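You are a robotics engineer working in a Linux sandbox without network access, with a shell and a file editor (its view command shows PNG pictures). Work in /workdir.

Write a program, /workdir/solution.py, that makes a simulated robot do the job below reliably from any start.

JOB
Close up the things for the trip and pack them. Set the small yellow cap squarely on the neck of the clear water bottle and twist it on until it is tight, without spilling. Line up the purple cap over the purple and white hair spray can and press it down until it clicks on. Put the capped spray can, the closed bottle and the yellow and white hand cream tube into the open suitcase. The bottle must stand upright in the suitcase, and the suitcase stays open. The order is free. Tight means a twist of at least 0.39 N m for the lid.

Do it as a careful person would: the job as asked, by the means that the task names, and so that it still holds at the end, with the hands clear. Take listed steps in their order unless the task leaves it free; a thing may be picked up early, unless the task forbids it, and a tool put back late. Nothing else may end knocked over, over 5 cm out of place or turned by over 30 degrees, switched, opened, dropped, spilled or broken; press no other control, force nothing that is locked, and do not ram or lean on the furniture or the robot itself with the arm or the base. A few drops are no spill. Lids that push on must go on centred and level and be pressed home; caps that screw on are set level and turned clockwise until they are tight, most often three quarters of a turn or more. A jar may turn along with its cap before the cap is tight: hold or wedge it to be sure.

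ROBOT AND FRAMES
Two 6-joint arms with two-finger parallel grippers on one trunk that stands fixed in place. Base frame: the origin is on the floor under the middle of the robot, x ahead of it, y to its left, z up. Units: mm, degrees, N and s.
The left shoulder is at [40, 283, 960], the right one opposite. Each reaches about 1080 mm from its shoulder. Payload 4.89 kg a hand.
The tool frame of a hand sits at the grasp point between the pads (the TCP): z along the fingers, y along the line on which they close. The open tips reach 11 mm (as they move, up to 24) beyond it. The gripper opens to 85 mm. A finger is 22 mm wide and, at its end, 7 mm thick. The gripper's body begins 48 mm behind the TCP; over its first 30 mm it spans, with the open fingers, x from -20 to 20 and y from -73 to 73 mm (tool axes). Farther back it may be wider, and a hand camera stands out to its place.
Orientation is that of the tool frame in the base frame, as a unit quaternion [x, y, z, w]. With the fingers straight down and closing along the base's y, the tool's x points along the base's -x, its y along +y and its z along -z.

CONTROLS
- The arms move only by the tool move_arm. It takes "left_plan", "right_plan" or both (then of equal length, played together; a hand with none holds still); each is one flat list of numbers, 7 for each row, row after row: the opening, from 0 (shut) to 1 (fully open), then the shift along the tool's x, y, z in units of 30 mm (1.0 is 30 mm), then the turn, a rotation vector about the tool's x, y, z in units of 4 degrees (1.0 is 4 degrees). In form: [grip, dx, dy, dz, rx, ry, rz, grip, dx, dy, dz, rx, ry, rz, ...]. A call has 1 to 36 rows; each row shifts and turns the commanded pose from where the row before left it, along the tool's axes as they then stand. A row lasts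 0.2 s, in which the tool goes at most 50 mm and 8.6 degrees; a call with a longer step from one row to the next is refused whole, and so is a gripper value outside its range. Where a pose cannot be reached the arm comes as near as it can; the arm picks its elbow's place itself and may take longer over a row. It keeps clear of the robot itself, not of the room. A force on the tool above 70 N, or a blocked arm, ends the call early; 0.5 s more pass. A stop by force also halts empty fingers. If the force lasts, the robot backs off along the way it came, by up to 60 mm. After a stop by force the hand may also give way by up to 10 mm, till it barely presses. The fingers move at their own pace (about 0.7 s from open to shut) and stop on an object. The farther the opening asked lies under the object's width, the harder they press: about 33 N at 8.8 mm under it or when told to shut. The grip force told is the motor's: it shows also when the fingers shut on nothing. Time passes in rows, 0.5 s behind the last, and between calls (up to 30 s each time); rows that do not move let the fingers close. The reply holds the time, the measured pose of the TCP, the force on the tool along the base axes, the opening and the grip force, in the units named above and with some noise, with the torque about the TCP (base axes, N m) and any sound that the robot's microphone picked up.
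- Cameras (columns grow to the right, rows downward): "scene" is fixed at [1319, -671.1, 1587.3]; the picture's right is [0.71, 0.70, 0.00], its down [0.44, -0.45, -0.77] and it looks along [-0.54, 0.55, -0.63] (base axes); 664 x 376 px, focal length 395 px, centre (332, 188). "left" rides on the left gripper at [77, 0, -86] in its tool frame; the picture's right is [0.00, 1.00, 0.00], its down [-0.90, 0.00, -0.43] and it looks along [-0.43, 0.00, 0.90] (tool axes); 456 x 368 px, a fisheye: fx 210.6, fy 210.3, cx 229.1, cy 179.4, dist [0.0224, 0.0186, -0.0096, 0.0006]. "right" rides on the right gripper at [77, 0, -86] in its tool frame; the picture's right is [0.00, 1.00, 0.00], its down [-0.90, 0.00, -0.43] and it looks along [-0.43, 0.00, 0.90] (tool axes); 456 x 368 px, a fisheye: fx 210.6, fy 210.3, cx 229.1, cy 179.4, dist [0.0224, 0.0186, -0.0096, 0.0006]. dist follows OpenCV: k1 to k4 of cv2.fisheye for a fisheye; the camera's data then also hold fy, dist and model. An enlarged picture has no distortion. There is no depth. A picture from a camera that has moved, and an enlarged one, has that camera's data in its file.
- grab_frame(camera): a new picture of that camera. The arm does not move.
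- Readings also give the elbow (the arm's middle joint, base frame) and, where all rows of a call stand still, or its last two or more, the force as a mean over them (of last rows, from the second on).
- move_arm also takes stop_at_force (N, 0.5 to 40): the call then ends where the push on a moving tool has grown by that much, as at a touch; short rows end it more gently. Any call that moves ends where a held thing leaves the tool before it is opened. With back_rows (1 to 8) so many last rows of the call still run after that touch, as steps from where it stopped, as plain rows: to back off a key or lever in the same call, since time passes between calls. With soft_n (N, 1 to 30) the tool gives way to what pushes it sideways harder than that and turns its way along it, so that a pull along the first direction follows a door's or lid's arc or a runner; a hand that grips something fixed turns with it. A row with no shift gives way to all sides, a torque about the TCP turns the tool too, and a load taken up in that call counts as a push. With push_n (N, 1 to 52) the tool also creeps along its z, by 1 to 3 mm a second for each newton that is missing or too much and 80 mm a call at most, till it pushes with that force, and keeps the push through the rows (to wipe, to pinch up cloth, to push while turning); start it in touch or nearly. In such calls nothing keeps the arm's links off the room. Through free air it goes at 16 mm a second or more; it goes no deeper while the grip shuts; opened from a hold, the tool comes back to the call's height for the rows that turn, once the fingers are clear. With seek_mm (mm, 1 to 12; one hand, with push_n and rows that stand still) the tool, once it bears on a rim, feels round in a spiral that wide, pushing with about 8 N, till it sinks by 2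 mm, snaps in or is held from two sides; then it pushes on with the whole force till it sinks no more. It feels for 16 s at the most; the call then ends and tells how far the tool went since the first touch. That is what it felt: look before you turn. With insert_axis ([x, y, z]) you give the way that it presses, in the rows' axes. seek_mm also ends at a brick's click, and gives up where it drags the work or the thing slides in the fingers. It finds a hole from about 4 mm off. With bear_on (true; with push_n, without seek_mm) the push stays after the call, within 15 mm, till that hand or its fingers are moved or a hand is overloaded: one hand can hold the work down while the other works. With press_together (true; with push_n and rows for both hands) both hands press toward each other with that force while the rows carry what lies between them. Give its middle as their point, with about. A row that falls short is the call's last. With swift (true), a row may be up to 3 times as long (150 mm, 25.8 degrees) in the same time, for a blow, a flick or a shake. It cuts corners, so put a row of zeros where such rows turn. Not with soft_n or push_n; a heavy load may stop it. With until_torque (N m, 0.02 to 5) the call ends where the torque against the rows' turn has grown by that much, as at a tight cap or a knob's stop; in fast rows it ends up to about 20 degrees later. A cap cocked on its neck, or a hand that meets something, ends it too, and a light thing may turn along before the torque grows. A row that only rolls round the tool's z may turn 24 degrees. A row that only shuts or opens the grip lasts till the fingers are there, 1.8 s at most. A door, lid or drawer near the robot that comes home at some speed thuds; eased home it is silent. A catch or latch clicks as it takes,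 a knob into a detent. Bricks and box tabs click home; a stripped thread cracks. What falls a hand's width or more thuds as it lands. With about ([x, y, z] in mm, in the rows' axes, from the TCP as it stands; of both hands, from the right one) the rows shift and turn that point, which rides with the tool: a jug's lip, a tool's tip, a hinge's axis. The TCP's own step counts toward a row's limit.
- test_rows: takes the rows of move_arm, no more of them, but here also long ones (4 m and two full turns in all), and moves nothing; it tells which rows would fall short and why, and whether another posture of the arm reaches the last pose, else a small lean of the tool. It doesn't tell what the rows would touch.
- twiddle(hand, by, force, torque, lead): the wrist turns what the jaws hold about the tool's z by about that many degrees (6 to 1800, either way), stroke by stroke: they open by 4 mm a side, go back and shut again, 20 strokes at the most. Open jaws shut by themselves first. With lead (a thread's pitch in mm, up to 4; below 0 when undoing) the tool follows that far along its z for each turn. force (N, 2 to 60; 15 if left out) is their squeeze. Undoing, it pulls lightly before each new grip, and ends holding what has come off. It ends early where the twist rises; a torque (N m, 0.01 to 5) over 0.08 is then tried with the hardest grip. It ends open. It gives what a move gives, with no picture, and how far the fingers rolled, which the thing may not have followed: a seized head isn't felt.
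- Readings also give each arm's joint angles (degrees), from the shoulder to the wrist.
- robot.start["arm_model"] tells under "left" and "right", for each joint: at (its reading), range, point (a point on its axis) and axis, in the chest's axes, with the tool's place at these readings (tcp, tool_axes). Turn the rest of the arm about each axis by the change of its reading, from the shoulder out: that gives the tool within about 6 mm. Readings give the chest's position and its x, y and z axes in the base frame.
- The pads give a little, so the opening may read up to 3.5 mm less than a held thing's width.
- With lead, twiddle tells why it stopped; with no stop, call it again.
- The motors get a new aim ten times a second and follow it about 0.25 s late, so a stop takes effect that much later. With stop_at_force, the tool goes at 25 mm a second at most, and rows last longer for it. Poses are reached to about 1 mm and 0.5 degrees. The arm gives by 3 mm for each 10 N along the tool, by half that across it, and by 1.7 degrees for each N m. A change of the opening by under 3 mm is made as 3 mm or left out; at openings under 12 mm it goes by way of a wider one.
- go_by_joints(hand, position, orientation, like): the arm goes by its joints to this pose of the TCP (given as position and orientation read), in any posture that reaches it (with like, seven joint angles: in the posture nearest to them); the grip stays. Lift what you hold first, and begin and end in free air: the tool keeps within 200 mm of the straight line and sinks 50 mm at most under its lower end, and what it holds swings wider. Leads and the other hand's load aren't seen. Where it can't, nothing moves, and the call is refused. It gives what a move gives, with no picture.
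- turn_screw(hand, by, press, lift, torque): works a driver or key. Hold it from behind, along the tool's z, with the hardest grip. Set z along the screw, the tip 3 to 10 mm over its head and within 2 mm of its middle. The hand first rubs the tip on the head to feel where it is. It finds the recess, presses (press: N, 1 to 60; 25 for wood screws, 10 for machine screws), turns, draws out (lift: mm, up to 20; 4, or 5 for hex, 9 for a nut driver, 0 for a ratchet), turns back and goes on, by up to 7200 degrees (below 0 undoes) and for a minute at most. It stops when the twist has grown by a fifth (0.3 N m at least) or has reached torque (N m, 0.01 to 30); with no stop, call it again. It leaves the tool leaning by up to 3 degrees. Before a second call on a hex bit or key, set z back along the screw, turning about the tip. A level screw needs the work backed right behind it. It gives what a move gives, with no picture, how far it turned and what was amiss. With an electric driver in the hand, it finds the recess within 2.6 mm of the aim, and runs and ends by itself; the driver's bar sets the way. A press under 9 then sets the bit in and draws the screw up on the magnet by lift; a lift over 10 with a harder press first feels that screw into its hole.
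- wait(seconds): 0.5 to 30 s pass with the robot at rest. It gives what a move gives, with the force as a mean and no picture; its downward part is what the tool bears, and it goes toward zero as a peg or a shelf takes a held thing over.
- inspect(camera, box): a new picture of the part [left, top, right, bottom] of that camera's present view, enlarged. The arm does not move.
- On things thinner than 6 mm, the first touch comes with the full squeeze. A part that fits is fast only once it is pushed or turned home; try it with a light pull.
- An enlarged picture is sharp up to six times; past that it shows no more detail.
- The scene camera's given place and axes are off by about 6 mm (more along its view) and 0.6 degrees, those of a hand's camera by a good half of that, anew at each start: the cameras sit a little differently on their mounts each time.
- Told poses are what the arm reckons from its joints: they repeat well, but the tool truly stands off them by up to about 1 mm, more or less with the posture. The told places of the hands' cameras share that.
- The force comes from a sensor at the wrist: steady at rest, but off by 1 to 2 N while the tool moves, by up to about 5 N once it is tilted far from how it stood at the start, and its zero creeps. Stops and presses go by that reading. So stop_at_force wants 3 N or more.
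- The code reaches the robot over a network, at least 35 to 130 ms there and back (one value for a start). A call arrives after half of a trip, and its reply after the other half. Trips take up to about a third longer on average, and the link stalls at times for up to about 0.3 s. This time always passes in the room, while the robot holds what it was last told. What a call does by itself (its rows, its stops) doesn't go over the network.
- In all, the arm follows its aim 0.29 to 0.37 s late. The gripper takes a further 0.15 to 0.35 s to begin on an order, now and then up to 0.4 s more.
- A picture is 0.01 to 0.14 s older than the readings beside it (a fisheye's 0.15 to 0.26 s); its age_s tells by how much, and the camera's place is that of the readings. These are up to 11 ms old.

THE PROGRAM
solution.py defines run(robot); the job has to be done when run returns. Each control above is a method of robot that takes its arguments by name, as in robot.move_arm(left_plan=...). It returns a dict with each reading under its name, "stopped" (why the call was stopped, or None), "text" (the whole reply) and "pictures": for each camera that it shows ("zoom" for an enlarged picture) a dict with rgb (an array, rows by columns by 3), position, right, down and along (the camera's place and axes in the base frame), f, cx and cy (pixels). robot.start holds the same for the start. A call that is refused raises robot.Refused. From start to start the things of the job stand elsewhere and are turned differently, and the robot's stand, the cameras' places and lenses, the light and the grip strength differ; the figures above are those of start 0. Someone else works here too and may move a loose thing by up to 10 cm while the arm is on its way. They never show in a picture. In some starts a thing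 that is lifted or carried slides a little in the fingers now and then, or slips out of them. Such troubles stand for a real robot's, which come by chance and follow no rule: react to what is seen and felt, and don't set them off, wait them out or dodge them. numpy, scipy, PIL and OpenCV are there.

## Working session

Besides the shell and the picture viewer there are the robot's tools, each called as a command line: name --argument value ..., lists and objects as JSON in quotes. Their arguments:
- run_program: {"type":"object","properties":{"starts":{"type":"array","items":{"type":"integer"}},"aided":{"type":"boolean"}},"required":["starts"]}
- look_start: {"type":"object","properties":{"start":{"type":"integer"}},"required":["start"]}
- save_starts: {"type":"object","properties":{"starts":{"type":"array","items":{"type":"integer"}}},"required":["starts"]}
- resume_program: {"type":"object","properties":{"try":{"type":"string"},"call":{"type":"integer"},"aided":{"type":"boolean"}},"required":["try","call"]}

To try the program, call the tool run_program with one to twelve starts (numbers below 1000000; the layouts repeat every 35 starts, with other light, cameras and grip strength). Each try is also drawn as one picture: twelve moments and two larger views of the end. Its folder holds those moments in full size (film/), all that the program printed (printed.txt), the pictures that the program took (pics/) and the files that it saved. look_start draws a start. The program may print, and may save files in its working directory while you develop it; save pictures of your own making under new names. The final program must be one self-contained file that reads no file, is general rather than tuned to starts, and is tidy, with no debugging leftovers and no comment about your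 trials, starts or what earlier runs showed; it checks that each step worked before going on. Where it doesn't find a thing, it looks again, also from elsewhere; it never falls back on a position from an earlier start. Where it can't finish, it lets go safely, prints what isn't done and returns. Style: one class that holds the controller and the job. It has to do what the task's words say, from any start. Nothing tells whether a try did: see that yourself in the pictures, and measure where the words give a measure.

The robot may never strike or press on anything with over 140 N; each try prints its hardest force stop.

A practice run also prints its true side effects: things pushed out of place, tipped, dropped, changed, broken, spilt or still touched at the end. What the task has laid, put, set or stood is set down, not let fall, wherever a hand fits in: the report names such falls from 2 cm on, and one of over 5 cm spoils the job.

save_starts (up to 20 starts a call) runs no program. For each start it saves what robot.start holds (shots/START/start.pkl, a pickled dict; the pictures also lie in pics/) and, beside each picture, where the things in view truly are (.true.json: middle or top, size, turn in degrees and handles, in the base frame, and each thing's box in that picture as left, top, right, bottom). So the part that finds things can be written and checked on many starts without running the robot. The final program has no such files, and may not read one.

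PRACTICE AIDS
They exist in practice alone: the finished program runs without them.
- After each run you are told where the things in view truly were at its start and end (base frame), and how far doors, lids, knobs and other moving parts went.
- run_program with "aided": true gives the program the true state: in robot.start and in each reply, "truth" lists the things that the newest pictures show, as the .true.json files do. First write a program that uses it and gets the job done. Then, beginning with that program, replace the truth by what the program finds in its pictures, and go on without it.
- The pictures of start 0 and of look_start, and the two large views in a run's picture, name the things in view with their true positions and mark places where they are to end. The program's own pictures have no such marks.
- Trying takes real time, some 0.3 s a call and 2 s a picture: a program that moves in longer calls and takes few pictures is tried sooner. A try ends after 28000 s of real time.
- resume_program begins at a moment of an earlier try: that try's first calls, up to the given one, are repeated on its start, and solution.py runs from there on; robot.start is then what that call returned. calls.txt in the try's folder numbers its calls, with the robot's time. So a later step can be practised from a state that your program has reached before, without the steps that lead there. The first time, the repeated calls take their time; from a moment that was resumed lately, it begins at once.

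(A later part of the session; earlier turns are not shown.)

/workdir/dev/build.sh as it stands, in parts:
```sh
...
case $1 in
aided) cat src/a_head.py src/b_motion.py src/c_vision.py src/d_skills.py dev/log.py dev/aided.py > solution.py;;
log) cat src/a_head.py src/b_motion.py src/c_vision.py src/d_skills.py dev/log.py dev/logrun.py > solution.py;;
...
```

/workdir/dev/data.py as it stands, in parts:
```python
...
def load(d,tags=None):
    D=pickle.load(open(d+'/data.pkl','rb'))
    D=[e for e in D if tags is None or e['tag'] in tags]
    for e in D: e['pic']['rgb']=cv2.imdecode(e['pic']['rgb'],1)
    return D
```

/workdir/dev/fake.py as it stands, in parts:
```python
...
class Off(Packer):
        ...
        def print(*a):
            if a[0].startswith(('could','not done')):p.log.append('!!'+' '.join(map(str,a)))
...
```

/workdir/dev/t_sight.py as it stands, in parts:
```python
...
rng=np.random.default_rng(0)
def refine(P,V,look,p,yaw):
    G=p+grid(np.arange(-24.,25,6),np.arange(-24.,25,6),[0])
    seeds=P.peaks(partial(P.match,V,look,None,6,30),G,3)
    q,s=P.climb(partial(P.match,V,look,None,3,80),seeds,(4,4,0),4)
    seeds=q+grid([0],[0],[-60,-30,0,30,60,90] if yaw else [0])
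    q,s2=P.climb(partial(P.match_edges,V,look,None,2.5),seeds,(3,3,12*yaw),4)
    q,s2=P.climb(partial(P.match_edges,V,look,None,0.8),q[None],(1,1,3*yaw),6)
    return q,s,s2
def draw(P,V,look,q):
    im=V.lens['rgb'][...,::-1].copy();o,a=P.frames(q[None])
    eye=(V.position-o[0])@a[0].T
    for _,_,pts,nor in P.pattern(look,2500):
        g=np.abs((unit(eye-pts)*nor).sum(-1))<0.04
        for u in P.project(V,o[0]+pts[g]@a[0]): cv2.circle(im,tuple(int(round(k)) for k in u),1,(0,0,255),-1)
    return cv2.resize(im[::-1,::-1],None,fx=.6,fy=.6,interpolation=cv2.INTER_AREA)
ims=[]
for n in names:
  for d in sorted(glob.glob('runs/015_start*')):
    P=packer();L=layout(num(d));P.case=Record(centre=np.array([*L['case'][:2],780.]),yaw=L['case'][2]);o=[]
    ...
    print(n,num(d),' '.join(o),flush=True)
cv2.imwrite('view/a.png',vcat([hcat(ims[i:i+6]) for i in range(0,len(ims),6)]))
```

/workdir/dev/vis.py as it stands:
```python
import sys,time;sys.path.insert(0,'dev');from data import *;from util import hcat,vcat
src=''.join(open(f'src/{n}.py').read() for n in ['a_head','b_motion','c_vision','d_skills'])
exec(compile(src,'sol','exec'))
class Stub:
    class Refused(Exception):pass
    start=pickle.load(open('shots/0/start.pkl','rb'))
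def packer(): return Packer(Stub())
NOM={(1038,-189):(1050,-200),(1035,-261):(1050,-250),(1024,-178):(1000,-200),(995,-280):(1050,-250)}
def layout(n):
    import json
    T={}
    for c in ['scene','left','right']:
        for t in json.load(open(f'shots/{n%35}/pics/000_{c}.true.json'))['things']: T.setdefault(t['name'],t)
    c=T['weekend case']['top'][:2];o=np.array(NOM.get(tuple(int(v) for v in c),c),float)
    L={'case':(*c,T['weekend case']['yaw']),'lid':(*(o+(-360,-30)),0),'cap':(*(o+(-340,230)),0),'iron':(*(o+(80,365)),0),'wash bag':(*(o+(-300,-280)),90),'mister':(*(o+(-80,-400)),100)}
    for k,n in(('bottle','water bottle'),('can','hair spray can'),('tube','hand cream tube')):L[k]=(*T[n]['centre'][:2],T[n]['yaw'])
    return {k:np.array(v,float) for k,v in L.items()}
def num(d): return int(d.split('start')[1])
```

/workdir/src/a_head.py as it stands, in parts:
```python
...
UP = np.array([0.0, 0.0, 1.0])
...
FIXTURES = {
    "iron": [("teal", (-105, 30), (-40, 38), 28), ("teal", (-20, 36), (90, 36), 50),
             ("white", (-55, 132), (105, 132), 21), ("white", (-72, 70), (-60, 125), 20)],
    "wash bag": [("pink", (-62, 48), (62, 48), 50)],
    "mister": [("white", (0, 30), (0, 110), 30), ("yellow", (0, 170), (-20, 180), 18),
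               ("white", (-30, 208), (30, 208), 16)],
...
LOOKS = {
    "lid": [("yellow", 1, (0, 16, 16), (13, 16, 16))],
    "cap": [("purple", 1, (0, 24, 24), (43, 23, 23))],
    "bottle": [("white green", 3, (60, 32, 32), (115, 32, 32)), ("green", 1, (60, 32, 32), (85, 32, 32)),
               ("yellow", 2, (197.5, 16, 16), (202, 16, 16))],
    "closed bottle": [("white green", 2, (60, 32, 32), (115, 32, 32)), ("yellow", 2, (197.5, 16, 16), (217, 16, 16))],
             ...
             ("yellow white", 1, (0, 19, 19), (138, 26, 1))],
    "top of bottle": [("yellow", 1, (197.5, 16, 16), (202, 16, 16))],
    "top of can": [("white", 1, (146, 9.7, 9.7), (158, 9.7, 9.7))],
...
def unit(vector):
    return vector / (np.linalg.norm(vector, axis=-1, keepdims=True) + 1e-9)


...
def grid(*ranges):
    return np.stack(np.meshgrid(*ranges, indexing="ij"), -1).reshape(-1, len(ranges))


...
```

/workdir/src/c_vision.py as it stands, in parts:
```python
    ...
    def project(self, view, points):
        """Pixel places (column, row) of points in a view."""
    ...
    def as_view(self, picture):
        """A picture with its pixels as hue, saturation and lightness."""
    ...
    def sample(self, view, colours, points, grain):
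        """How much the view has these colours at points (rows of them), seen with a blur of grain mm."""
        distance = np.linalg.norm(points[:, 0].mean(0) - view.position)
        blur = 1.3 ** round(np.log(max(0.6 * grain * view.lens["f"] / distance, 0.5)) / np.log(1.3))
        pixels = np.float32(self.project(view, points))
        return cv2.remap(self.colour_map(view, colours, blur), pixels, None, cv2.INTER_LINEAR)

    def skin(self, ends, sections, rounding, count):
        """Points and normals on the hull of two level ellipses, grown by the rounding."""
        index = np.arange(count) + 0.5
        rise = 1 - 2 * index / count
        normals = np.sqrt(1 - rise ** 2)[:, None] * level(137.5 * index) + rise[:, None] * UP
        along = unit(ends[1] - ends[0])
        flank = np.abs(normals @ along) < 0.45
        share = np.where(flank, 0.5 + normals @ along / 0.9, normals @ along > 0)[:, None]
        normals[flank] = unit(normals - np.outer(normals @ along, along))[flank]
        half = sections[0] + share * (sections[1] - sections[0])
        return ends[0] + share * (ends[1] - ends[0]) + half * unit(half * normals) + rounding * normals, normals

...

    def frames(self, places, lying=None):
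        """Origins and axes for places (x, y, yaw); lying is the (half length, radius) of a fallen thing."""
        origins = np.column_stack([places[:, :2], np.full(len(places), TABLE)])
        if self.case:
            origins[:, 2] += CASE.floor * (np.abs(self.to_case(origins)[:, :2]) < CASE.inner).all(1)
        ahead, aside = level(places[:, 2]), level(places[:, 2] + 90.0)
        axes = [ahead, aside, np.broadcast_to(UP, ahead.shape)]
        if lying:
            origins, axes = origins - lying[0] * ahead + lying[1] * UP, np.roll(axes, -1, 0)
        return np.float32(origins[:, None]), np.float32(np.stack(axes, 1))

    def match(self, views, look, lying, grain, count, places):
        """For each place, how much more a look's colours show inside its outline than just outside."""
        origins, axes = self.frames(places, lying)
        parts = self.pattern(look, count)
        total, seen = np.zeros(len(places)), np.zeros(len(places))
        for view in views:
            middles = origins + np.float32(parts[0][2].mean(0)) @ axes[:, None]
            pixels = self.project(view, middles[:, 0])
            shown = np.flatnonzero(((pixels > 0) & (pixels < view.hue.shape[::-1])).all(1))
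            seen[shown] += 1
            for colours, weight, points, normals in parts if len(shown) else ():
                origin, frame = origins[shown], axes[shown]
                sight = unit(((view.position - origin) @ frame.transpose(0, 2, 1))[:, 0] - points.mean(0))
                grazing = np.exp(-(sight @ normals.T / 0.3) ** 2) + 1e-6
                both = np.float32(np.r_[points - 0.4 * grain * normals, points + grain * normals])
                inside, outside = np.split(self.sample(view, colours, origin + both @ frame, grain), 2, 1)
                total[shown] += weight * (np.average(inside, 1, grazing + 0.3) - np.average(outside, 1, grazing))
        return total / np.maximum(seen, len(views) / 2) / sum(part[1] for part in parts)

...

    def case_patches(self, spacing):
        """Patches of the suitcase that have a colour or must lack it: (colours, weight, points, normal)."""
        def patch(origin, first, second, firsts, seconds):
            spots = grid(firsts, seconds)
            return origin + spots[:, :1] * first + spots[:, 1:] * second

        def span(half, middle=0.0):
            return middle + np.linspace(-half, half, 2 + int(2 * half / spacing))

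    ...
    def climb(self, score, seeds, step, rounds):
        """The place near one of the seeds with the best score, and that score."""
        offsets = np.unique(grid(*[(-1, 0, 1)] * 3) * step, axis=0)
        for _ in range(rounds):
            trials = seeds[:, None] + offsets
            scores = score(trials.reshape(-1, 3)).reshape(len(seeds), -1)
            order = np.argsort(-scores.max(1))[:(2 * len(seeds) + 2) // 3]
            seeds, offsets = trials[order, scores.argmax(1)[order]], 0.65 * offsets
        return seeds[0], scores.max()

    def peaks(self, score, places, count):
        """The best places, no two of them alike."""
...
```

View /workdir/view/a.png

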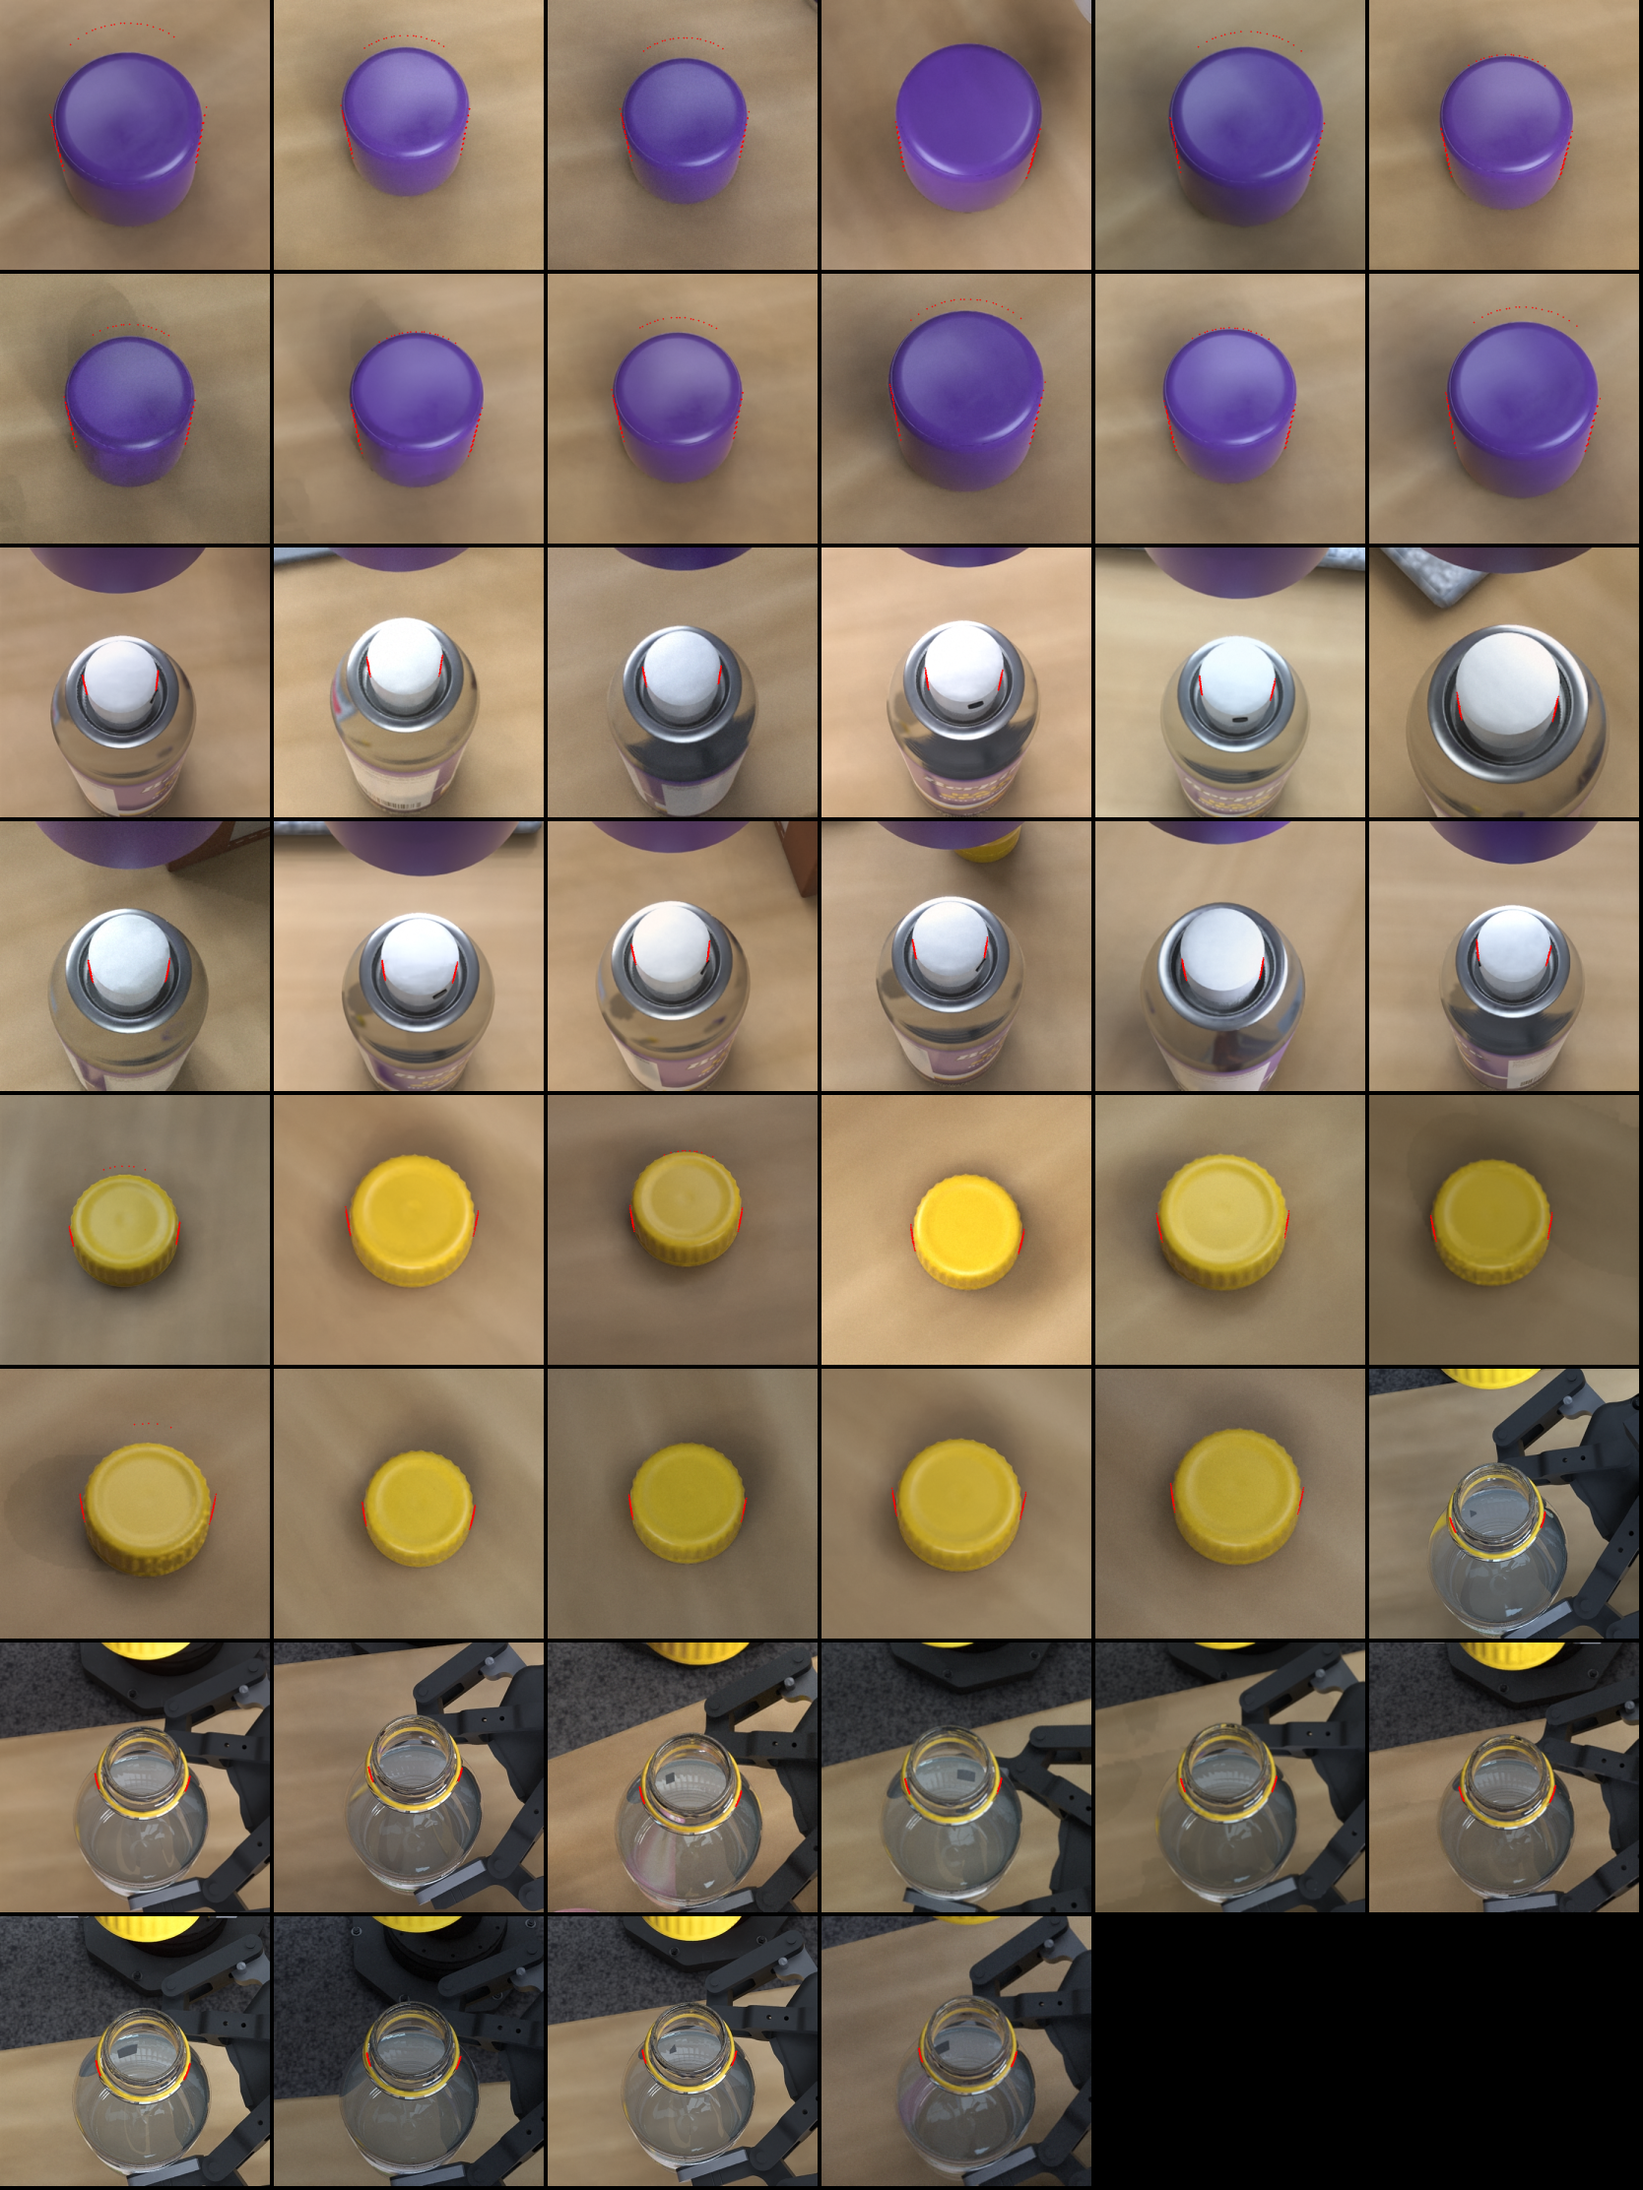

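```bash
cd /workdir && python3 - <<'EOF'
s=open('src/c_vision.py').read()
a=s.index('    def skin(self');b=s.index('    def frames(self')
s=s[:a]+'''    def parts(self, look):
        """The parts of a look as (colours, weight, centres, half sizes) of their cross-sections."""
        if look in FIXTURES:
            return [(colours, 1, np.insert([start, end], 1, 0, 1), np.full((2, 3), radius))
                    for colours, start, end, radius in FIXTURES[look]]
        return [(colours, weight, np.outer([cut[0] for cut in cuts], UP), np.array([[*cut[1:], 0] for cut in cuts]))
                for colours, weight, *cuts in LOOKS[look]]

    def outline(self, centres, halves, eyes, count):
        """Points round a part's outline as each eye sees it, their normals and their places on its axis."""
        axis, radius = unit(centres[-1] - centres[0]), halves[:, :2].mean()
        heights = (centres - centres[0]) @ axis
        corners = np.cumsum([0, 2.5 * radius, heights[-1], 2.5 * radius, heights[-1]])
        steps = (np.arange(count) + 0.5) / count * corners[-1]
        height = np.interp(steps, corners, [0, 0, heights[-1], heights[-1], 0])
        side = np.interp(steps, corners, [-1, 1, 1, -1, -1])
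        half = np.column_stack([np.interp(height, heights, sizes) for sizes in halves.T])
        middle = centres[0] + np.outer(height, axis)

        way = (eyes - centres[0])[:, None]
        above = way @ axis - height
        ahead = way - (way @ axis)[..., None] * axis
        distance = np.linalg.norm(ahead, axis=-1)
        graze = np.arccos(np.minimum(radius / distance, 1))
        angle = np.where((above > 0) == (height > 0), np.pi - side * (np.pi - graze), side * graze)[..., None]
        outward = np.cos(angle) * unit(ahead) + np.sin(angle) * np.cross(axis, unit(ahead))
        lean = (np.abs(side) < 1) * np.sign(above) * (radius - distance * np.cos(angle[..., 0]))
        normals = unit(np.abs(above)[..., None] * outward + lean[..., None] * axis)
        return middle + half * unit(half * outward), normals, middle

'''+s[b:]
a=s.index('    def match(self');b=s.index('    def case_patches(self')
s=s[:a]+'''    def match(self, views, look, lying, grain, count, edges, places):
        """For each place, how much more a look's colours show inside its outline than just outside.

        edges is the weight of any sharp change across the outline, whatever the colours.
        """
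        origins, axes = self.frames(places, lying)
        parts = self.parts(look)
        total, seen = np.zeros(len(places)), np.zeros(len(places))
        for view in views:
            pixels = self.project(view, origins[:, 0] + parts[0][2].mean(0) @ axes)
            shown = np.flatnonzero(((pixels > 0) & (pixels < view.hue.shape[::-1])).all(1))
            seen[shown] += 1
            origin, frame = origins[shown], axes[shown]
            eyes = ((view.position - origin) @ frame.transpose(0, 2, 1))[:, 0]
            for colours, weight, centres, halves in parts if len(shown) else ():
                points, normals, middle = self.outline(centres, halves, eyes, count)
                spots = [points - 0.6 * grain * normals, points + 0.6 * grain * normals, (points + middle) / 2]
                spots = origin + np.concatenate(spots, 1) @ frame
                inside, outside, core = np.split(self.sample(view, colours, spots, grain), 3, 1)
                found = (1 - edges) * ((inside + core) / 2 - outside)
                if edges:
                    inside, outside = np.split(self.sample(view, "", spots[:, :2 * count], grain), 2, 1)
                    step = np.linalg.norm(inside - outside, axis=-1)
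                    found += edges * step / (step + 0.2)
                total[shown] += weight * found.mean(1)
        return total / np.maximum(seen, len(views) / 2) / sum(part[1] for part in parts)

'''+s[b:]
open('src/c_vision.py','w').write(s)
s=open('dev/t_sight.py').read()
a=s.index('def refine');b=s.index('ims=[]')
s=s[:a]+'''def refine(P,V,look,p,yaw):
    G=p+grid(np.arange(-24.,25,6),np.arange(-24.,25,6),[0])
    seeds=P.peaks(partial(P.match,V,look,None,6,20,0),G,3)
    q,s=P.climb(partial(P.match,V,look,None,3,40,0),seeds,(4,4,0),4)
    seeds=q+grid([0],[0],[-60,-30,0,30,60,90] if yaw else [0])
    q,s2=P.climb(partial(P.match,V,look,None,2,60,EW),seeds,(3,3,12*yaw),4)
    q,s2=P.climb(partial(P.match,V,look,None,0.7,100,EW),q[None],(1,1,3*yaw),6)
    return q,s,s2
import os;EW=float(os.environ.get('EW',0.6))
def draw(P,V,look,q):
    im=V.lens['rgb'][...,::-1].copy();o,a=P.frames(q[None])
    eye=(V.position-o[0])@a[0].T
    for _,_,c,h in P.parts(look):
        pts=P.outline(c,h,eye,80)[0][0]
        for u in P.project(V,o[0]+pts@a[0]): cv2.circle(im,tuple(int(round(k)) for k in u),1,(0,0,255),-1)
    return cv2.resize(im[::-1,::-1],None,fx=SC,fy=SC,interpolation=cv2.INTER_AREA)
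SC=float(os.environ.get('SC',0.6));ST=int(os.environ.get('ST',2))
'''+s[b:].replace("ims[i:i+6]) for i in range(0,len(ims),6)","ims[::ST][i:i+6]) for i in range(0,len(ims[::ST]),6)")
open('dev/t_sight.py','w').write(s)
EOF
time python3 dev/t_sight.py cap,can,lid,bottle pin1,pin2,top
```

```text
cap 14 l0.69/0.42(3.8,3.0) l0.67/0.44(3.5,3.7)
cap 15 l0.70/0.48(6.6,1.3) l0.65/0.45(4.9,1.5)
cap 16 l0.69/0.43(2.7,0.9) l0.66/0.43(5.1,0.1)
cap 17 l0.76/0.56(1.0,-2.7) l0.68/0.50(2.0,-3.0)
cap 18 l0.71/0.46(-0.2,-2.6) l0.72/0.49(0.4,-2.5)
cap 19 l0.73/0.57(-1.3,-0.5) l0.67/0.55(-1.2,-0.1)
cap 20 l0.71/0.48(-2.0,1.5) l0.66/0.44(-0.9,1.7)
cap 21 l0.74/0.60(-2.0,-2.0) l0.68/0.59(-2.9,-2.7)
cap 22 l0.68/0.45(2.1,2.1) l0.64/0.43(2.0,2.4)
cap 23 l0.74/0.50(3.9,-1.1) l0.71/0.49(2.8,1.0)
cap 24 l0.74/0.56(-0.4,0.2) l0.70/0.55(1.1,0.5)
cap 25 l0.71/0.45(2.0,-3.6) l0.70/0.46(2.7,-3.8)
can 14 l0.46/0.34(0.2,4.0)
can 15 l0.40/0.29(6.5,1.0)
can 16 l0.48/0.35(0.2,-0.8)
can 17 l0.42/0.29(3.8,-2.7)
can 18 l0.44/0.32(0.9,-3.2)
can 19 l0.45/0.42(-2.2,-0.8)
can 20 l0.49/0.42(-2.7,1.6)
can 21 l0.43/0.35(-3.9,-3.0)
can 22 l0.45/0.33(2.6,2.5)
can 23 l0.43/0.31(4.1,1.2)
can 24 l0.48/0.42(-1.7,-0.4)
can 25 l0.45/0.32(-0.3,-3.2)
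lid 14 r0.75/0.57(-2.2,3.3) r0.77/0.61(-2.5,2.4)
lid 15 r0.74/0.50(3.7,-1.6) r0.73/0.48(1.5,-1.7)
lid 16 r0.77/0.66(1.9,0.1) r0.76/0.69(5.1,-1.0)
lid 17 
lid 18 r0.77/0.57(-1.6,-2.2) r0.77/0.53(-3.3,-2.7)
lid 19 r0.81/0.61(1.2,1.6) r0.72/0.64(0.1,2.2)
lid 20 r0.79/0.66(-1.0,0.6) r0.77/0.63(-0.4,2.2)
lid 21 r0.73/0.47(-4.2,-2.6) r0.74/0.49(-2.3,-1.5)
lid 22 r0.78/0.59(-2.8,-0.9) r0.78/0.55(-3.4,-2.8)
lid 23 r0.78/0.64(-0.5,-2.3) r0.78/0.62(-0.9,-0.2)
lid 24 r0.74/0.48(1.9,-1.8) r0.73/0.46(0.3,-1.8)
lid 25 r0.75/0.58(1.7,-2.1) r0.74/0.55(1.6,-0.8)
bottle 14 r0.09/0.43(-1.1,3.6)
bottle 15 r0.13/0.38(3.6,-0.2)
bottle 16 r0.07/0.19(-4.5,4.3)
bottle 17 
bottle 18 r0.20/0.17(35.5,-11.8)
bottle 19 r0.12/0.41(2.2,1.3)
bottle 20 r0.12/0.41(0.8,0.6)
bottle 21 r0.14/0.38(-3.0,-1.8)
bottle 22 r0.07/0.43(-2.5,-0.8)
bottle 23 r0.11/0.45(1.5,-0.9)
bottle 24 r0.13/0.37(3.1,-0.9)
bottle 25 r0.11/0.42(3.2,-1.2)
real	0m5.900s
user	0m5.708s
sys	0m0.368s
```

View /workdir/view/a.png

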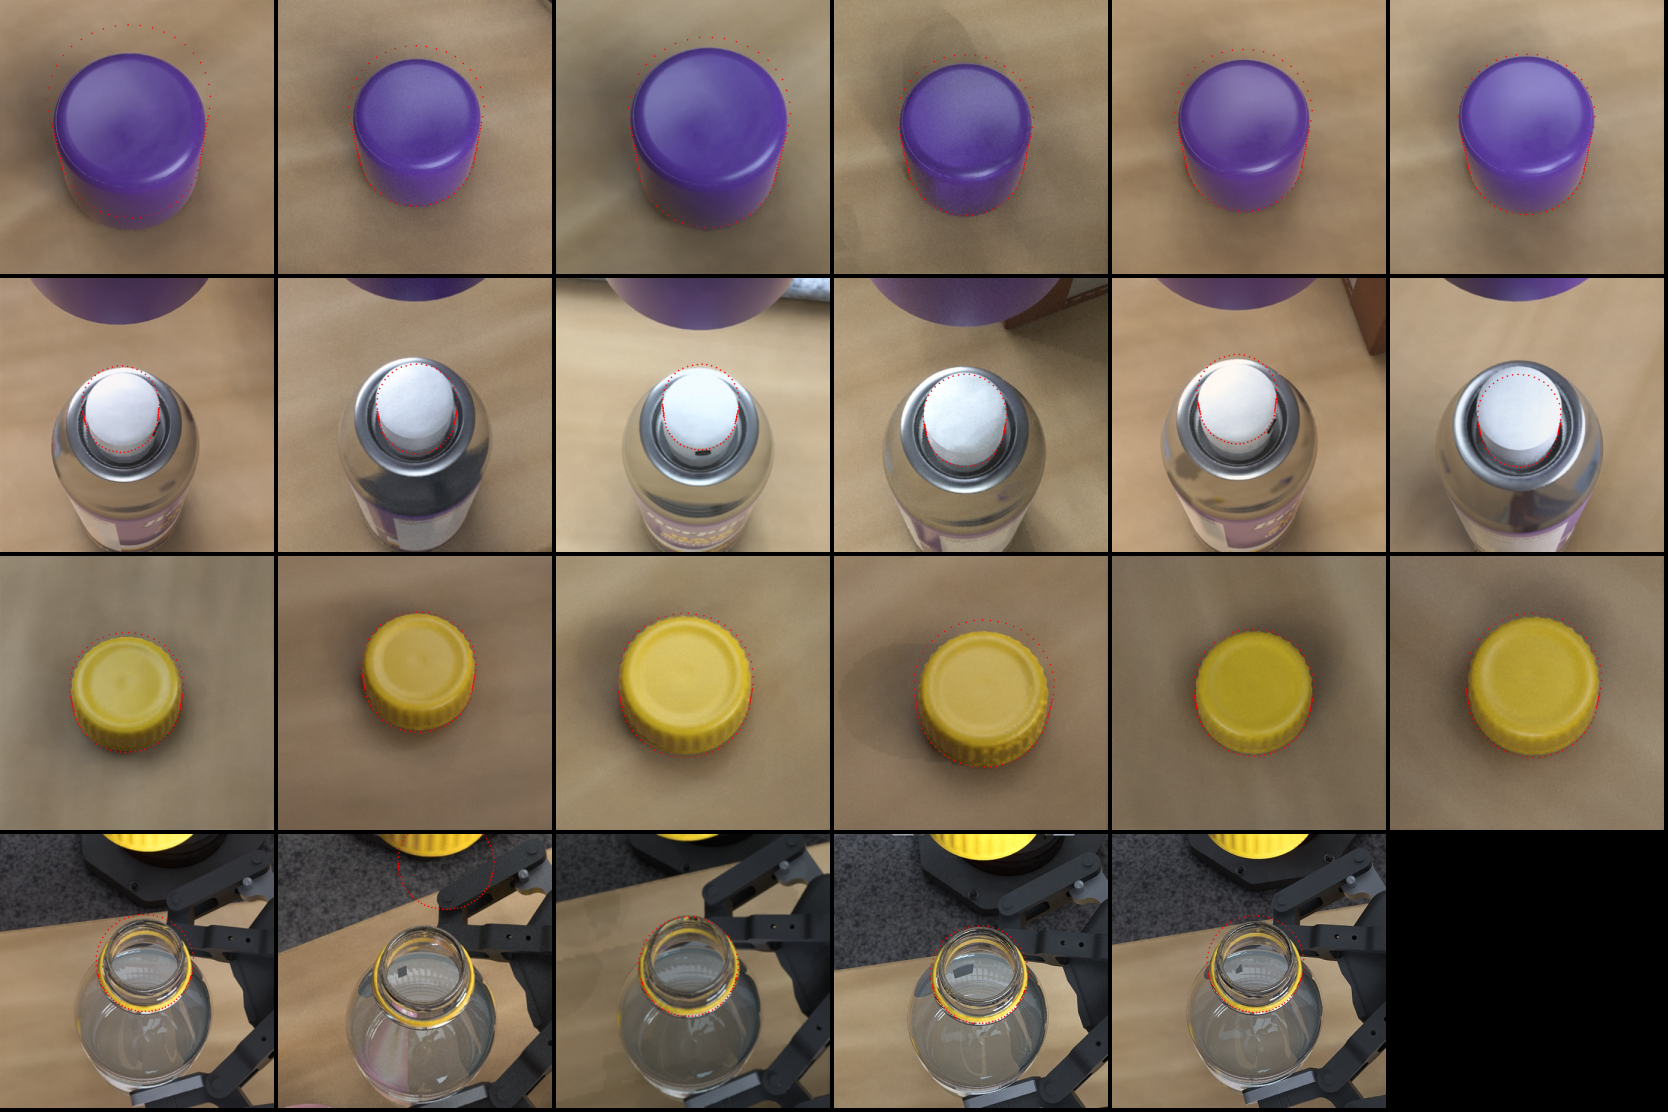

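```bash
cd /workdir && python3 - <<'EOF'
s=open('src/c_vision.py').read()
s=s.replace('''                points, normals, middle = self.outline(centres, halves, eyes, count)
                spots = [points - 0.6 * grain * normals, points + 0.6 * grain * normals, (points + middle) / 2]
                spots = origin + np.concatenate(spots, 1) @ frame
                inside, outside, core = np.split(self.sample(view, colours, spots, grain), 3, 1)
                found = (1 - edges) * ((inside + core) / 2 - outside)
                if edges:
                    inside, outside = np.split(self.sample(view, "", spots[:, :2 * count], grain), 2, 1)
''','''                points, normals = self.outline(centres, halves, eyes, count)
                spots = np.concatenate([points + side * grain * normals for side in (-0.6, 0.6)], 1)
                spots = origin + (parts[0][2].mean(0) + (spots - parts[0][2].mean(0)) * places[shown, 3:, None]) @ frame
                inside, outside = np.split(self.sample(view, colours, spots, grain), 2, 1)
                found = (1 - edges) * (inside - outside)
                if edges:
                    inside, outside = np.split(self.sample(view, "", spots, grain), 2, 1)
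''')
s=s.replace('''        return middle + half * unit(half * outward), normals, middle
''','''        return centres[0] + np.outer(height, axis) + half * unit(half * outward), normals
''').replace('''        middle = centres[0] + np.outer(height, axis)
''','').replace("as each eye sees it, their normals and their places on its axis.","as each eye sees it, and their normals.")
s=s.replace("offsets = np.unique(grid(*[(-1, 0, 1)] * 3) * step, axis=0)","offsets = np.unique(grid(*[(-1, 0, 1)] * len(step)) * step, axis=0)")
s=s.replace("scores = score(trials.reshape(-1, 3))","scores = score(trials.reshape(-1, len(step)))")
open('src/c_vision.py','w').write(s)
EOF
cat > dev/t_shape.py <<'EOF'
from vis import *
from scipy.optimize import minimize
def data(n,tags):
    R=[]
    for d in sorted(glob.glob('runs/015_start*')):
        for e in load(d,tags):
            if e['name']==n and e['pic']['rgb'].mean()<200: R.append((num(d),e,P.as_view(e['pic']),np.array([*e['truth'][n]['centre'][:2],0,1])))
    return R
P=packer()
def fit(V,look,p,ew=.7):
    G=p+grid(np.arange(-10.,11,2.5),np.arange(-10.,11,2.5),[0],[0])
    q,s=P.climb(partial(P.match,V,look,None,2,40,.3),P.peaks(partial(P.match,V,look,None,2.5,30,0),G,1),(2,2,0,.03),4)
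    return P.climb(partial(P.match,V,look,None,.8,100,ew),q[None],(.8,.8,0,.02),7)
if __name__=='__main__':
  for look,n,tags,shapes in [('cap','cap',('pin1','pin2'),[[("purple",1,(0,24,24),(h,r,r))] for h in(36,38,40,42) for r in (22.5,23,23.5,24)]),
     ('lid','lid',('pin1','pin2'),[[("yellow",1,(0,16,16),(h,r,r))] for h in(10,11,12,13) for r in (15.3,15.6,16)]),
     ('top of can','can',('top',),[[("white",1,(h,r0,r0),(158,9.7,9.7))] for h in(138,140,142,144) for r0 in (9.3,9.7,10.1,10.5)]),
     ('top of bottle','bottle',('top',),[[("yellow",1,(197.5,16,16),(h,r,r))] for h in(199,202,204) for r in (14.5,15.2,16)])]:
    R=data(n,tags)
    for sh in shapes:
        LOOKS[look]=sh;F=[fit([V],look,p) for _,_,V,p in R]
        print(look,sh[0][2:],'%.3f scale %.3f+-%.3f'%(np.mean([f[1] for f in F]),np.mean([f[0][3] for f in F]),np.std([f[0][3] for f in F])),flush=True)
EOF
time python3 dev/t_shape.py
```

```text
cap ((0, 24, 24), (36, 22.5, 22.5)) 0.531 scale 1.014+-0.022
cap ((0, 24, 24), (36, 23, 23)) 0.528 scale 1.001+-0.021
cap ((0, 24, 24), (36, 23.5, 23.5)) 0.511 scale 0.986+-0.023
cap ((0, 24, 24), (36, 24, 24)) 0.494 scale 0.970+-0.023
cap ((0, 24, 24), (38, 22.5, 22.5)) 0.534 scale 1.001+-0.022
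cap ((0, 24, 24), (38, 23, 23)) 0.530 scale 0.991+-0.023
cap ((0, 24, 24), (38, 23.5, 23.5)) 0.513 scale 0.981+-0.023
cap ((0, 24, 24), (38, 24, 24)) 0.489 scale 0.971+-0.035
cap ((0, 24, 24), (40, 22.5, 22.5)) 0.517 scale 0.995+-0.028
cap ((0, 24, 24), (40, 23, 23)) 0.516 scale 0.985+-0.025
cap ((0, 24, 24), (40, 23.5, 23.5)) 0.512 scale 0.971+-0.026
cap ((0, 24, 24), (40, 24, 24)) 0.494 scale 0.961+-0.034
cap ((0, 24, 24), (42, 22.5, 22.5)) 0.508 scale 0.981+-0.029
cap ((0, 24, 24), (42, 23, 23)) 0.509 scale 0.972+-0.028
cap ((0, 24, 24), (42, 23.5, 23.5)) 0.502 scale 0.964+-0.034
cap ((0, 24, 24), (42, 24, 24)) 0.490 scale 0.953+-0.034
lid ((0, 16, 16), (10, 15.3, 15.3)) 0.696 scale 1.004+-0.020
lid ((0, 16, 16), (10, 15.6, 15.6)) 0.695 scale 0.994+-0.019
lid ((0, 16, 16), (10, 16, 16)) 0.684 scale 0.981+-0.019
lid ((0, 16, 16), (11, 15.3, 15.3)) 0.696 scale 0.997+-0.019
lid ((0, 16, 16), (11, 15.6, 15.6)) 0.695 scale 0.987+-0.019
lid ((0, 16, 16), (11, 16, 16)) 0.686 scale 0.974+-0.019
lid ((0, 16, 16), (12, 15.3, 15.3)) 0.692 scale 0.989+-0.019
lid ((0, 16, 16), (12, 15.6, 15.6)) 0.692 scale 0.979+-0.019
lid ((0, 16, 16), (12, 16, 16)) 0.684 scale 0.966+-0.019
lid ((0, 16, 16), (13, 15.3, 15.3)) 0.685 scale 0.981+-0.018
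lid ((0, 16, 16), (13, 15.6, 15.6)) 0.686 scale 0.972+-0.018
lid ((0, 16, 16), (13, 16, 16)) 0.677 scale 0.959+-0.018
top of can ((138, 9.3, 9.3), (158, 9.7, 9.7)) 0.426 scale 1.050+-0.026
top of can ((138, 9.7, 9.7), (158, 9.7, 9.7)) 0.422 scale 1.025+-0.024
top of can ((138, 10.1, 10.1), (158, 9.7, 9.7)) 0.407 scale 1.014+-0.021
top of can ((138, 10.5, 10.5), (158, 9.7, 9.7)) 0.392 scale 1.012+-0.018
top of can ((140, 9.3, 9.3), (158, 9.7, 9.7)) 0.420 scale 1.060+-0.026
top of can ((140, 9.7, 9.7), (158, 9.7, 9.7)) 0.416 scale 1.044+-0.021
top of can ((140, 10.1, 10.1), (158, 9.7, 9.7)) 0.407 scale 1.024+-0.020
top of can ((140, 10.5, 10.5), (158, 9.7, 9.7)) 0.396 scale 1.025+-0.019
top of can ((142, 9.3, 9.3), (158, 9.7, 9.7)) 0.417 scale 1.067+-0.026
top of can ((142, 9.7, 9.7), (158, 9.7, 9.7)) 0.411 scale 1.056+-0.018
top of can ((142, 10.1, 10.1), (158, 9.7, 9.7)) 0.406 scale 1.037+-0.027
top of can ((142, 10.5, 10.5), (158, 9.7, 9.7)) 0.404 scale 1.041+-0.019
top of can ((144, 9.3, 9.3), (158, 9.7, 9.7)) 0.413 scale 1.083+-0.029
top of can ((144, 9.7, 9.7), (158, 9.7, 9.7)) 0.411 scale 1.073+-0.029
top of can ((144, 10.1, 10.1), (158, 9.7, 9.7)) 0.411 scale 1.058+-0.024
top of can ((144, 10.5, 10.5), (158, 9.7, 9.7)) 0.417 scale 1.059+-0.012
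top of bottle ((197.5, 16, 16), (199, 14.5, 14.5)) 0.563 scale 1.060+-0.025
top of bottle ((197.5, 16, 16), (199, 15.2, 15.2)) 0.596 scale 1.037+-0.026
top of bottle ((197.5, 16, 16), (199, 16, 16)) 0.607 scale 1.001+-0.025
top of bottle ((197.5, 16, 16), (202, 14.5, 14.5)) 0.546 scale 1.044+-0.018
top of bottle ((197.5, 16, 16), (202, 15.2, 15.2)) 0.568 scale 1.020+-0.021
top of bottle ((197.5, 16, 16), (202, 16, 16)) 0.586 scale 0.984+-0.022
top of bottle ((197.5, 16, 16), (204, 14.5, 14.5)) 0.530 scale 1.036+-0.018
top of bottle ((197.5, 16, 16), (204, 15.2, 15.2)) 0.542 scale 1.012+-0.015
top of bottle ((197.5, 16, 16), (204, 16, 16)) 0.563 scale 0.979+-0.019
real	0m14.240s
user	0m13.806s
sys	0m0.592s
```

```bash
cd /workdir && sed -i 's/"lid": \[("yellow", 1, (0, 16, 16), (13, 16, 16))\]/"lid": [("yellow", 1, (0, 16, 16), (10.5, 15.3, 15.3))]/; s/(0, 24, 24), (43, 23, 23))\],/(0, 24, 24), (38, 22.5, 22.5))],/; s/"top of bottle": \[("yellow", 1, (197.5, 16, 16), (202, 16, 16))\]/"top of bottle": [("yellow", 1, (197.5, 16, 16), (199, 16, 16))]/' src/a_head.py && cat > dev/t_cal.py <<'EOF'
from t_shape import *
def calib(n):
    C={}
    R=data(n,('pin1','pin2'))
    for (k,e1,V1,p1),(_,e2,V2,p2) in zip(R[::2],R[1::2]):
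        A=[];Rs=[]
        for e,V,p in((e1,V1,p1),(e2,V2,p2)):
            q,s=fit([V],n,p);h=P.parts(n)[0][2].mean(0)[2]
            mid=np.array([*q[:2],780+h]);A.append(V.position+(mid-V.position)/q[3]);Rs.append(Rotation.from_quat(e['tool'][1]).as_matrix())
        M=np.vstack([np.c_[-R_,np.eye(3)[:,:2]] for R_ in Rs]);b=np.concatenate([a-(0,0,780+h) for a in A])
        x=np.linalg.lstsq(M,b,rcond=None)[0];C[k]=(e1['hand'],x[:3],x[3:]-p1[:2])
    return C
def fit2(V,look,p,ew=.7):
    G=p+grid(np.arange(-10.,11,2.),np.arange(-10.,11,2.),[0],[0])
    q,s=P.climb(partial(P.match,V,look,None,1.5,40,.4),P.peaks(partial(P.match,V,look,None,2.5,30,0.3),G,1),(2,2,0,0),4)
    return P.climb(partial(P.match,V,look,None,.8,100,ew),q[None],(.8,.8,0,0),7)
if __name__=='__main__':
  for cov,n,shapes in(('cap','can',[[("white",1,(138,9.6,9.6),(158,9.9,9.9))],[("white",1,(141,10.2,10.2),(158,10.2,10.2))],[("white",1,(157,10.2,10.2),(157.5,10.2,10.2))],[("white",1,(142,16,16),(143,16,16))],[("white",1,(141,10.2,10.2),(158,10.2,10.2)),("white",1,(142,16,16),(143,16,16))],[("white",1,(141,10.2,10.2),(158,10.2,10.2)),("white",1,(142,16,16),(143,16,16)),("white",1,(118,24,24),(120,23.5,23.5))]]),('lid','bottle',[LOOKS['top of bottle']])):
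    C=calib(cov)
    for k in C:print(k,C[k][0],C[k][1].round(1),'cover err',C[k][2].round(1))
    R=data(n,('top',))
    for sh in shapes:
        LOOKS['x']=sh;E=[]
        for k,e,V,p in R:
            V=P.as_view(e['pic']);Rm=Rotation.from_quat(e['tool'][1]).as_matrix();V.position=V.position+Rm@C[k][1]
            q,s=fit2([V],'x',p);E.append([*(Rm.T@[*(q-p)[:2],0])[:2],s])
        E=np.array(E);print(sh,'\n   x',E[:,0].round(1),'\n   y',E[:,1].round(1),'s',E[:,2].round(2))
EOF
time python3 dev/t_cal.py
```

```text
14 left [ 1.9 -3.3 -7.9] cover err [-0.2  0.4]
15 left [ 5.8 -1.4 -0.6] cover err [-1.   0.3]
16 left [ 3.9 -0.4 -5.7] cover err [-0.2 -0.3]
17 left [1.9 2.9 3.4] cover err [0.6 0.6]
18 left [-0.2  2.5  0.2] cover err [ 0.3 -0.2]
19 left [-1.4  0.3  4.9] cover err [0.1 0.1]
20 left [-1.4 -1.6 -0.8] cover err [0.4 0. ]
21 left [-3.1  2.3  6.1] cover err [-0.6 -0.3]
22 left [ 2.5 -2.2 -2.1] cover err [-0.1  0.3]
23 left [2.8 0.1 2.2] cover err [0.1 1.2]
24 left [ 0.2 -0.4  4.9] cover err [0.8 0. ]
25 left [ 2.2  3.7 -2.6] cover err [-0.2  0. ]
[('white', 1, (138, 9.6, 9.6), (158, 9.9, 9.9))] 
   x [-0.3  0.7  1.5 -0.   0.3  0.4  0.8  0.2  0.5  0.3  1.5  0. ] 
   y [ 0.5 -0.2 -0.6  0.2 -0.5 -0.6  0.1 -0.8  0.4  1.4 -0.8 -0.1] s [0.39 0.38 0.42 0.39 0.36 0.46 0.46 0.4  0.41 0.39 0.51 0.4 ]
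[('white', 1, (141, 10.2, 10.2), (158, 10.2, 10.2))] 
   x [-0.4  0.8 -0.1 -0.1 -0.   0.2 -0.8 -0.1  0.4  0.2  0.1 -0. ] 
   y [ 0.7 -0.5 -0.7  0.1 -0.3 -0.5  0.1 -0.8 -0.   1.1 -0.7 -0.5] s [0.37 0.36 0.4  0.38 0.35 0.44 0.43 0.39 0.39 0.38 0.45 0.37]
[('white', 1, (157, 10.2, 10.2), (157.5, 10.2, 10.2))] 
   x [-0.2  0.9  2.3  0.1  0.6  2.7  1.9  0.3  0.5  3.3  2.2  2.6] 
   y [ 0.4  0.1 -0.6  0.4 -0.5 -0.4  0.1 -1.1  0.3  1.1 -0.9  0.3] s [0.34 0.33 0.35 0.33 0.3  0.37 0.36 0.35 0.36 0.32 0.39 0.31]
[('white', 1, (142, 16, 16), (143, 16, 16))] 
   x [0.9 1.7 1.2 0.9 1.  1.4 0.4 1.2 1.5 1.4 1.3 1. ] 
   y [ 0.3 -0.2 -0.5  0.3 -0.4 -0.6  0.4 -0.7  0.3  1.3 -0.9  0.1] s [0.53 0.51 0.55 0.56 0.49 0.57 0.55 0.53 0.55 0.55 0.51 0.56]
[('white', 1, (141, 10.2, 10.2), (158, 10.2, 10.2)), ('white', 1, (142, 16, 16), (143, 16, 16))] 
   x [0.7 1.4 1.  0.7 0.9 1.4 0.3 1.1 1.3 1.2 1.2 0.8] 
   y [ 0.2 -0.3 -0.5  0.4 -0.3 -0.9  0.2 -1.   0.2  1.2 -1.   0.1] s [0.41 0.41 0.44 0.43 0.4  0.45 0.45 0.41 0.43 0.42 0.44 0.42]
[('white', 1, (141, 10.2, 10.2), (158, 10.2, 10.2)), ('white', 1, (142, 16, 16), (143, 16, 16)), ('white', 1, (118, 24, 24), (120, 23.5, 23.5))] 
   x [0.8 1.5 1.  0.6 1.  1.4 0.4 1.1 1.3 1.2 1.1 0.8] 
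   y [ 0.2 -0.4 -0.5  0.3 -0.3 -0.9  0.5 -1.   0.1  1.1 -0.7  0.1] s [0.35 0.35 0.36 0.36 0.31 0.35 0.37 0.34 0.36 0.34 0.37 0.35]
14 right [-2.6 -2.9  2.2] cover err [-0.5  0.1]
15 right [ 4.   1.6 -5.5] cover err [-0.8 -0.7]
16 right [2.5 0.4 4.7] cover err [ 1.3 -0.7]
18 right [-2.1  2.4 -2.1] cover err [ 0.8 -0.2]
19 right [ 0.3 -2.   3.7] cover err [-0.3  0.6]
20 right [-1.6 -1.4  5.2] cover err [-0.   0.9]
21 right [-1.7  2.  -5.4] cover err [ 1.1 -0. ]
22 right [-2.9  1.9  0.4] cover err [ 0.4 -1. ]
23 right [-1.   1.3  3.1] cover err [-1.1  0.1]
24 right [ 3.   1.8 -7.4] cover err [-0.7 -0.2]
25 right [1.9 1.5 0.7] cover err [-0.6  0.5]
[('yellow', 1, (197.5, 16, 16), (199, 16, 16))] 
   x [-1.5 -0.6  1.2 -0.5 -1.3 -1.7  0.4 -0.6 -2.  -1.6 -1.5] 
   y [ 0.8  1.3  1.  -0.8 -0.6 -0.8 -0.   1.1  0.3  0.7  0.2] s [0.61 0.61 0.6  0.58 0.6  0.61 0.61 0.62 0.63 0.6  0.6 ]
real	0m8.580s
user	0m8.222s
sys	0m0.545s
```

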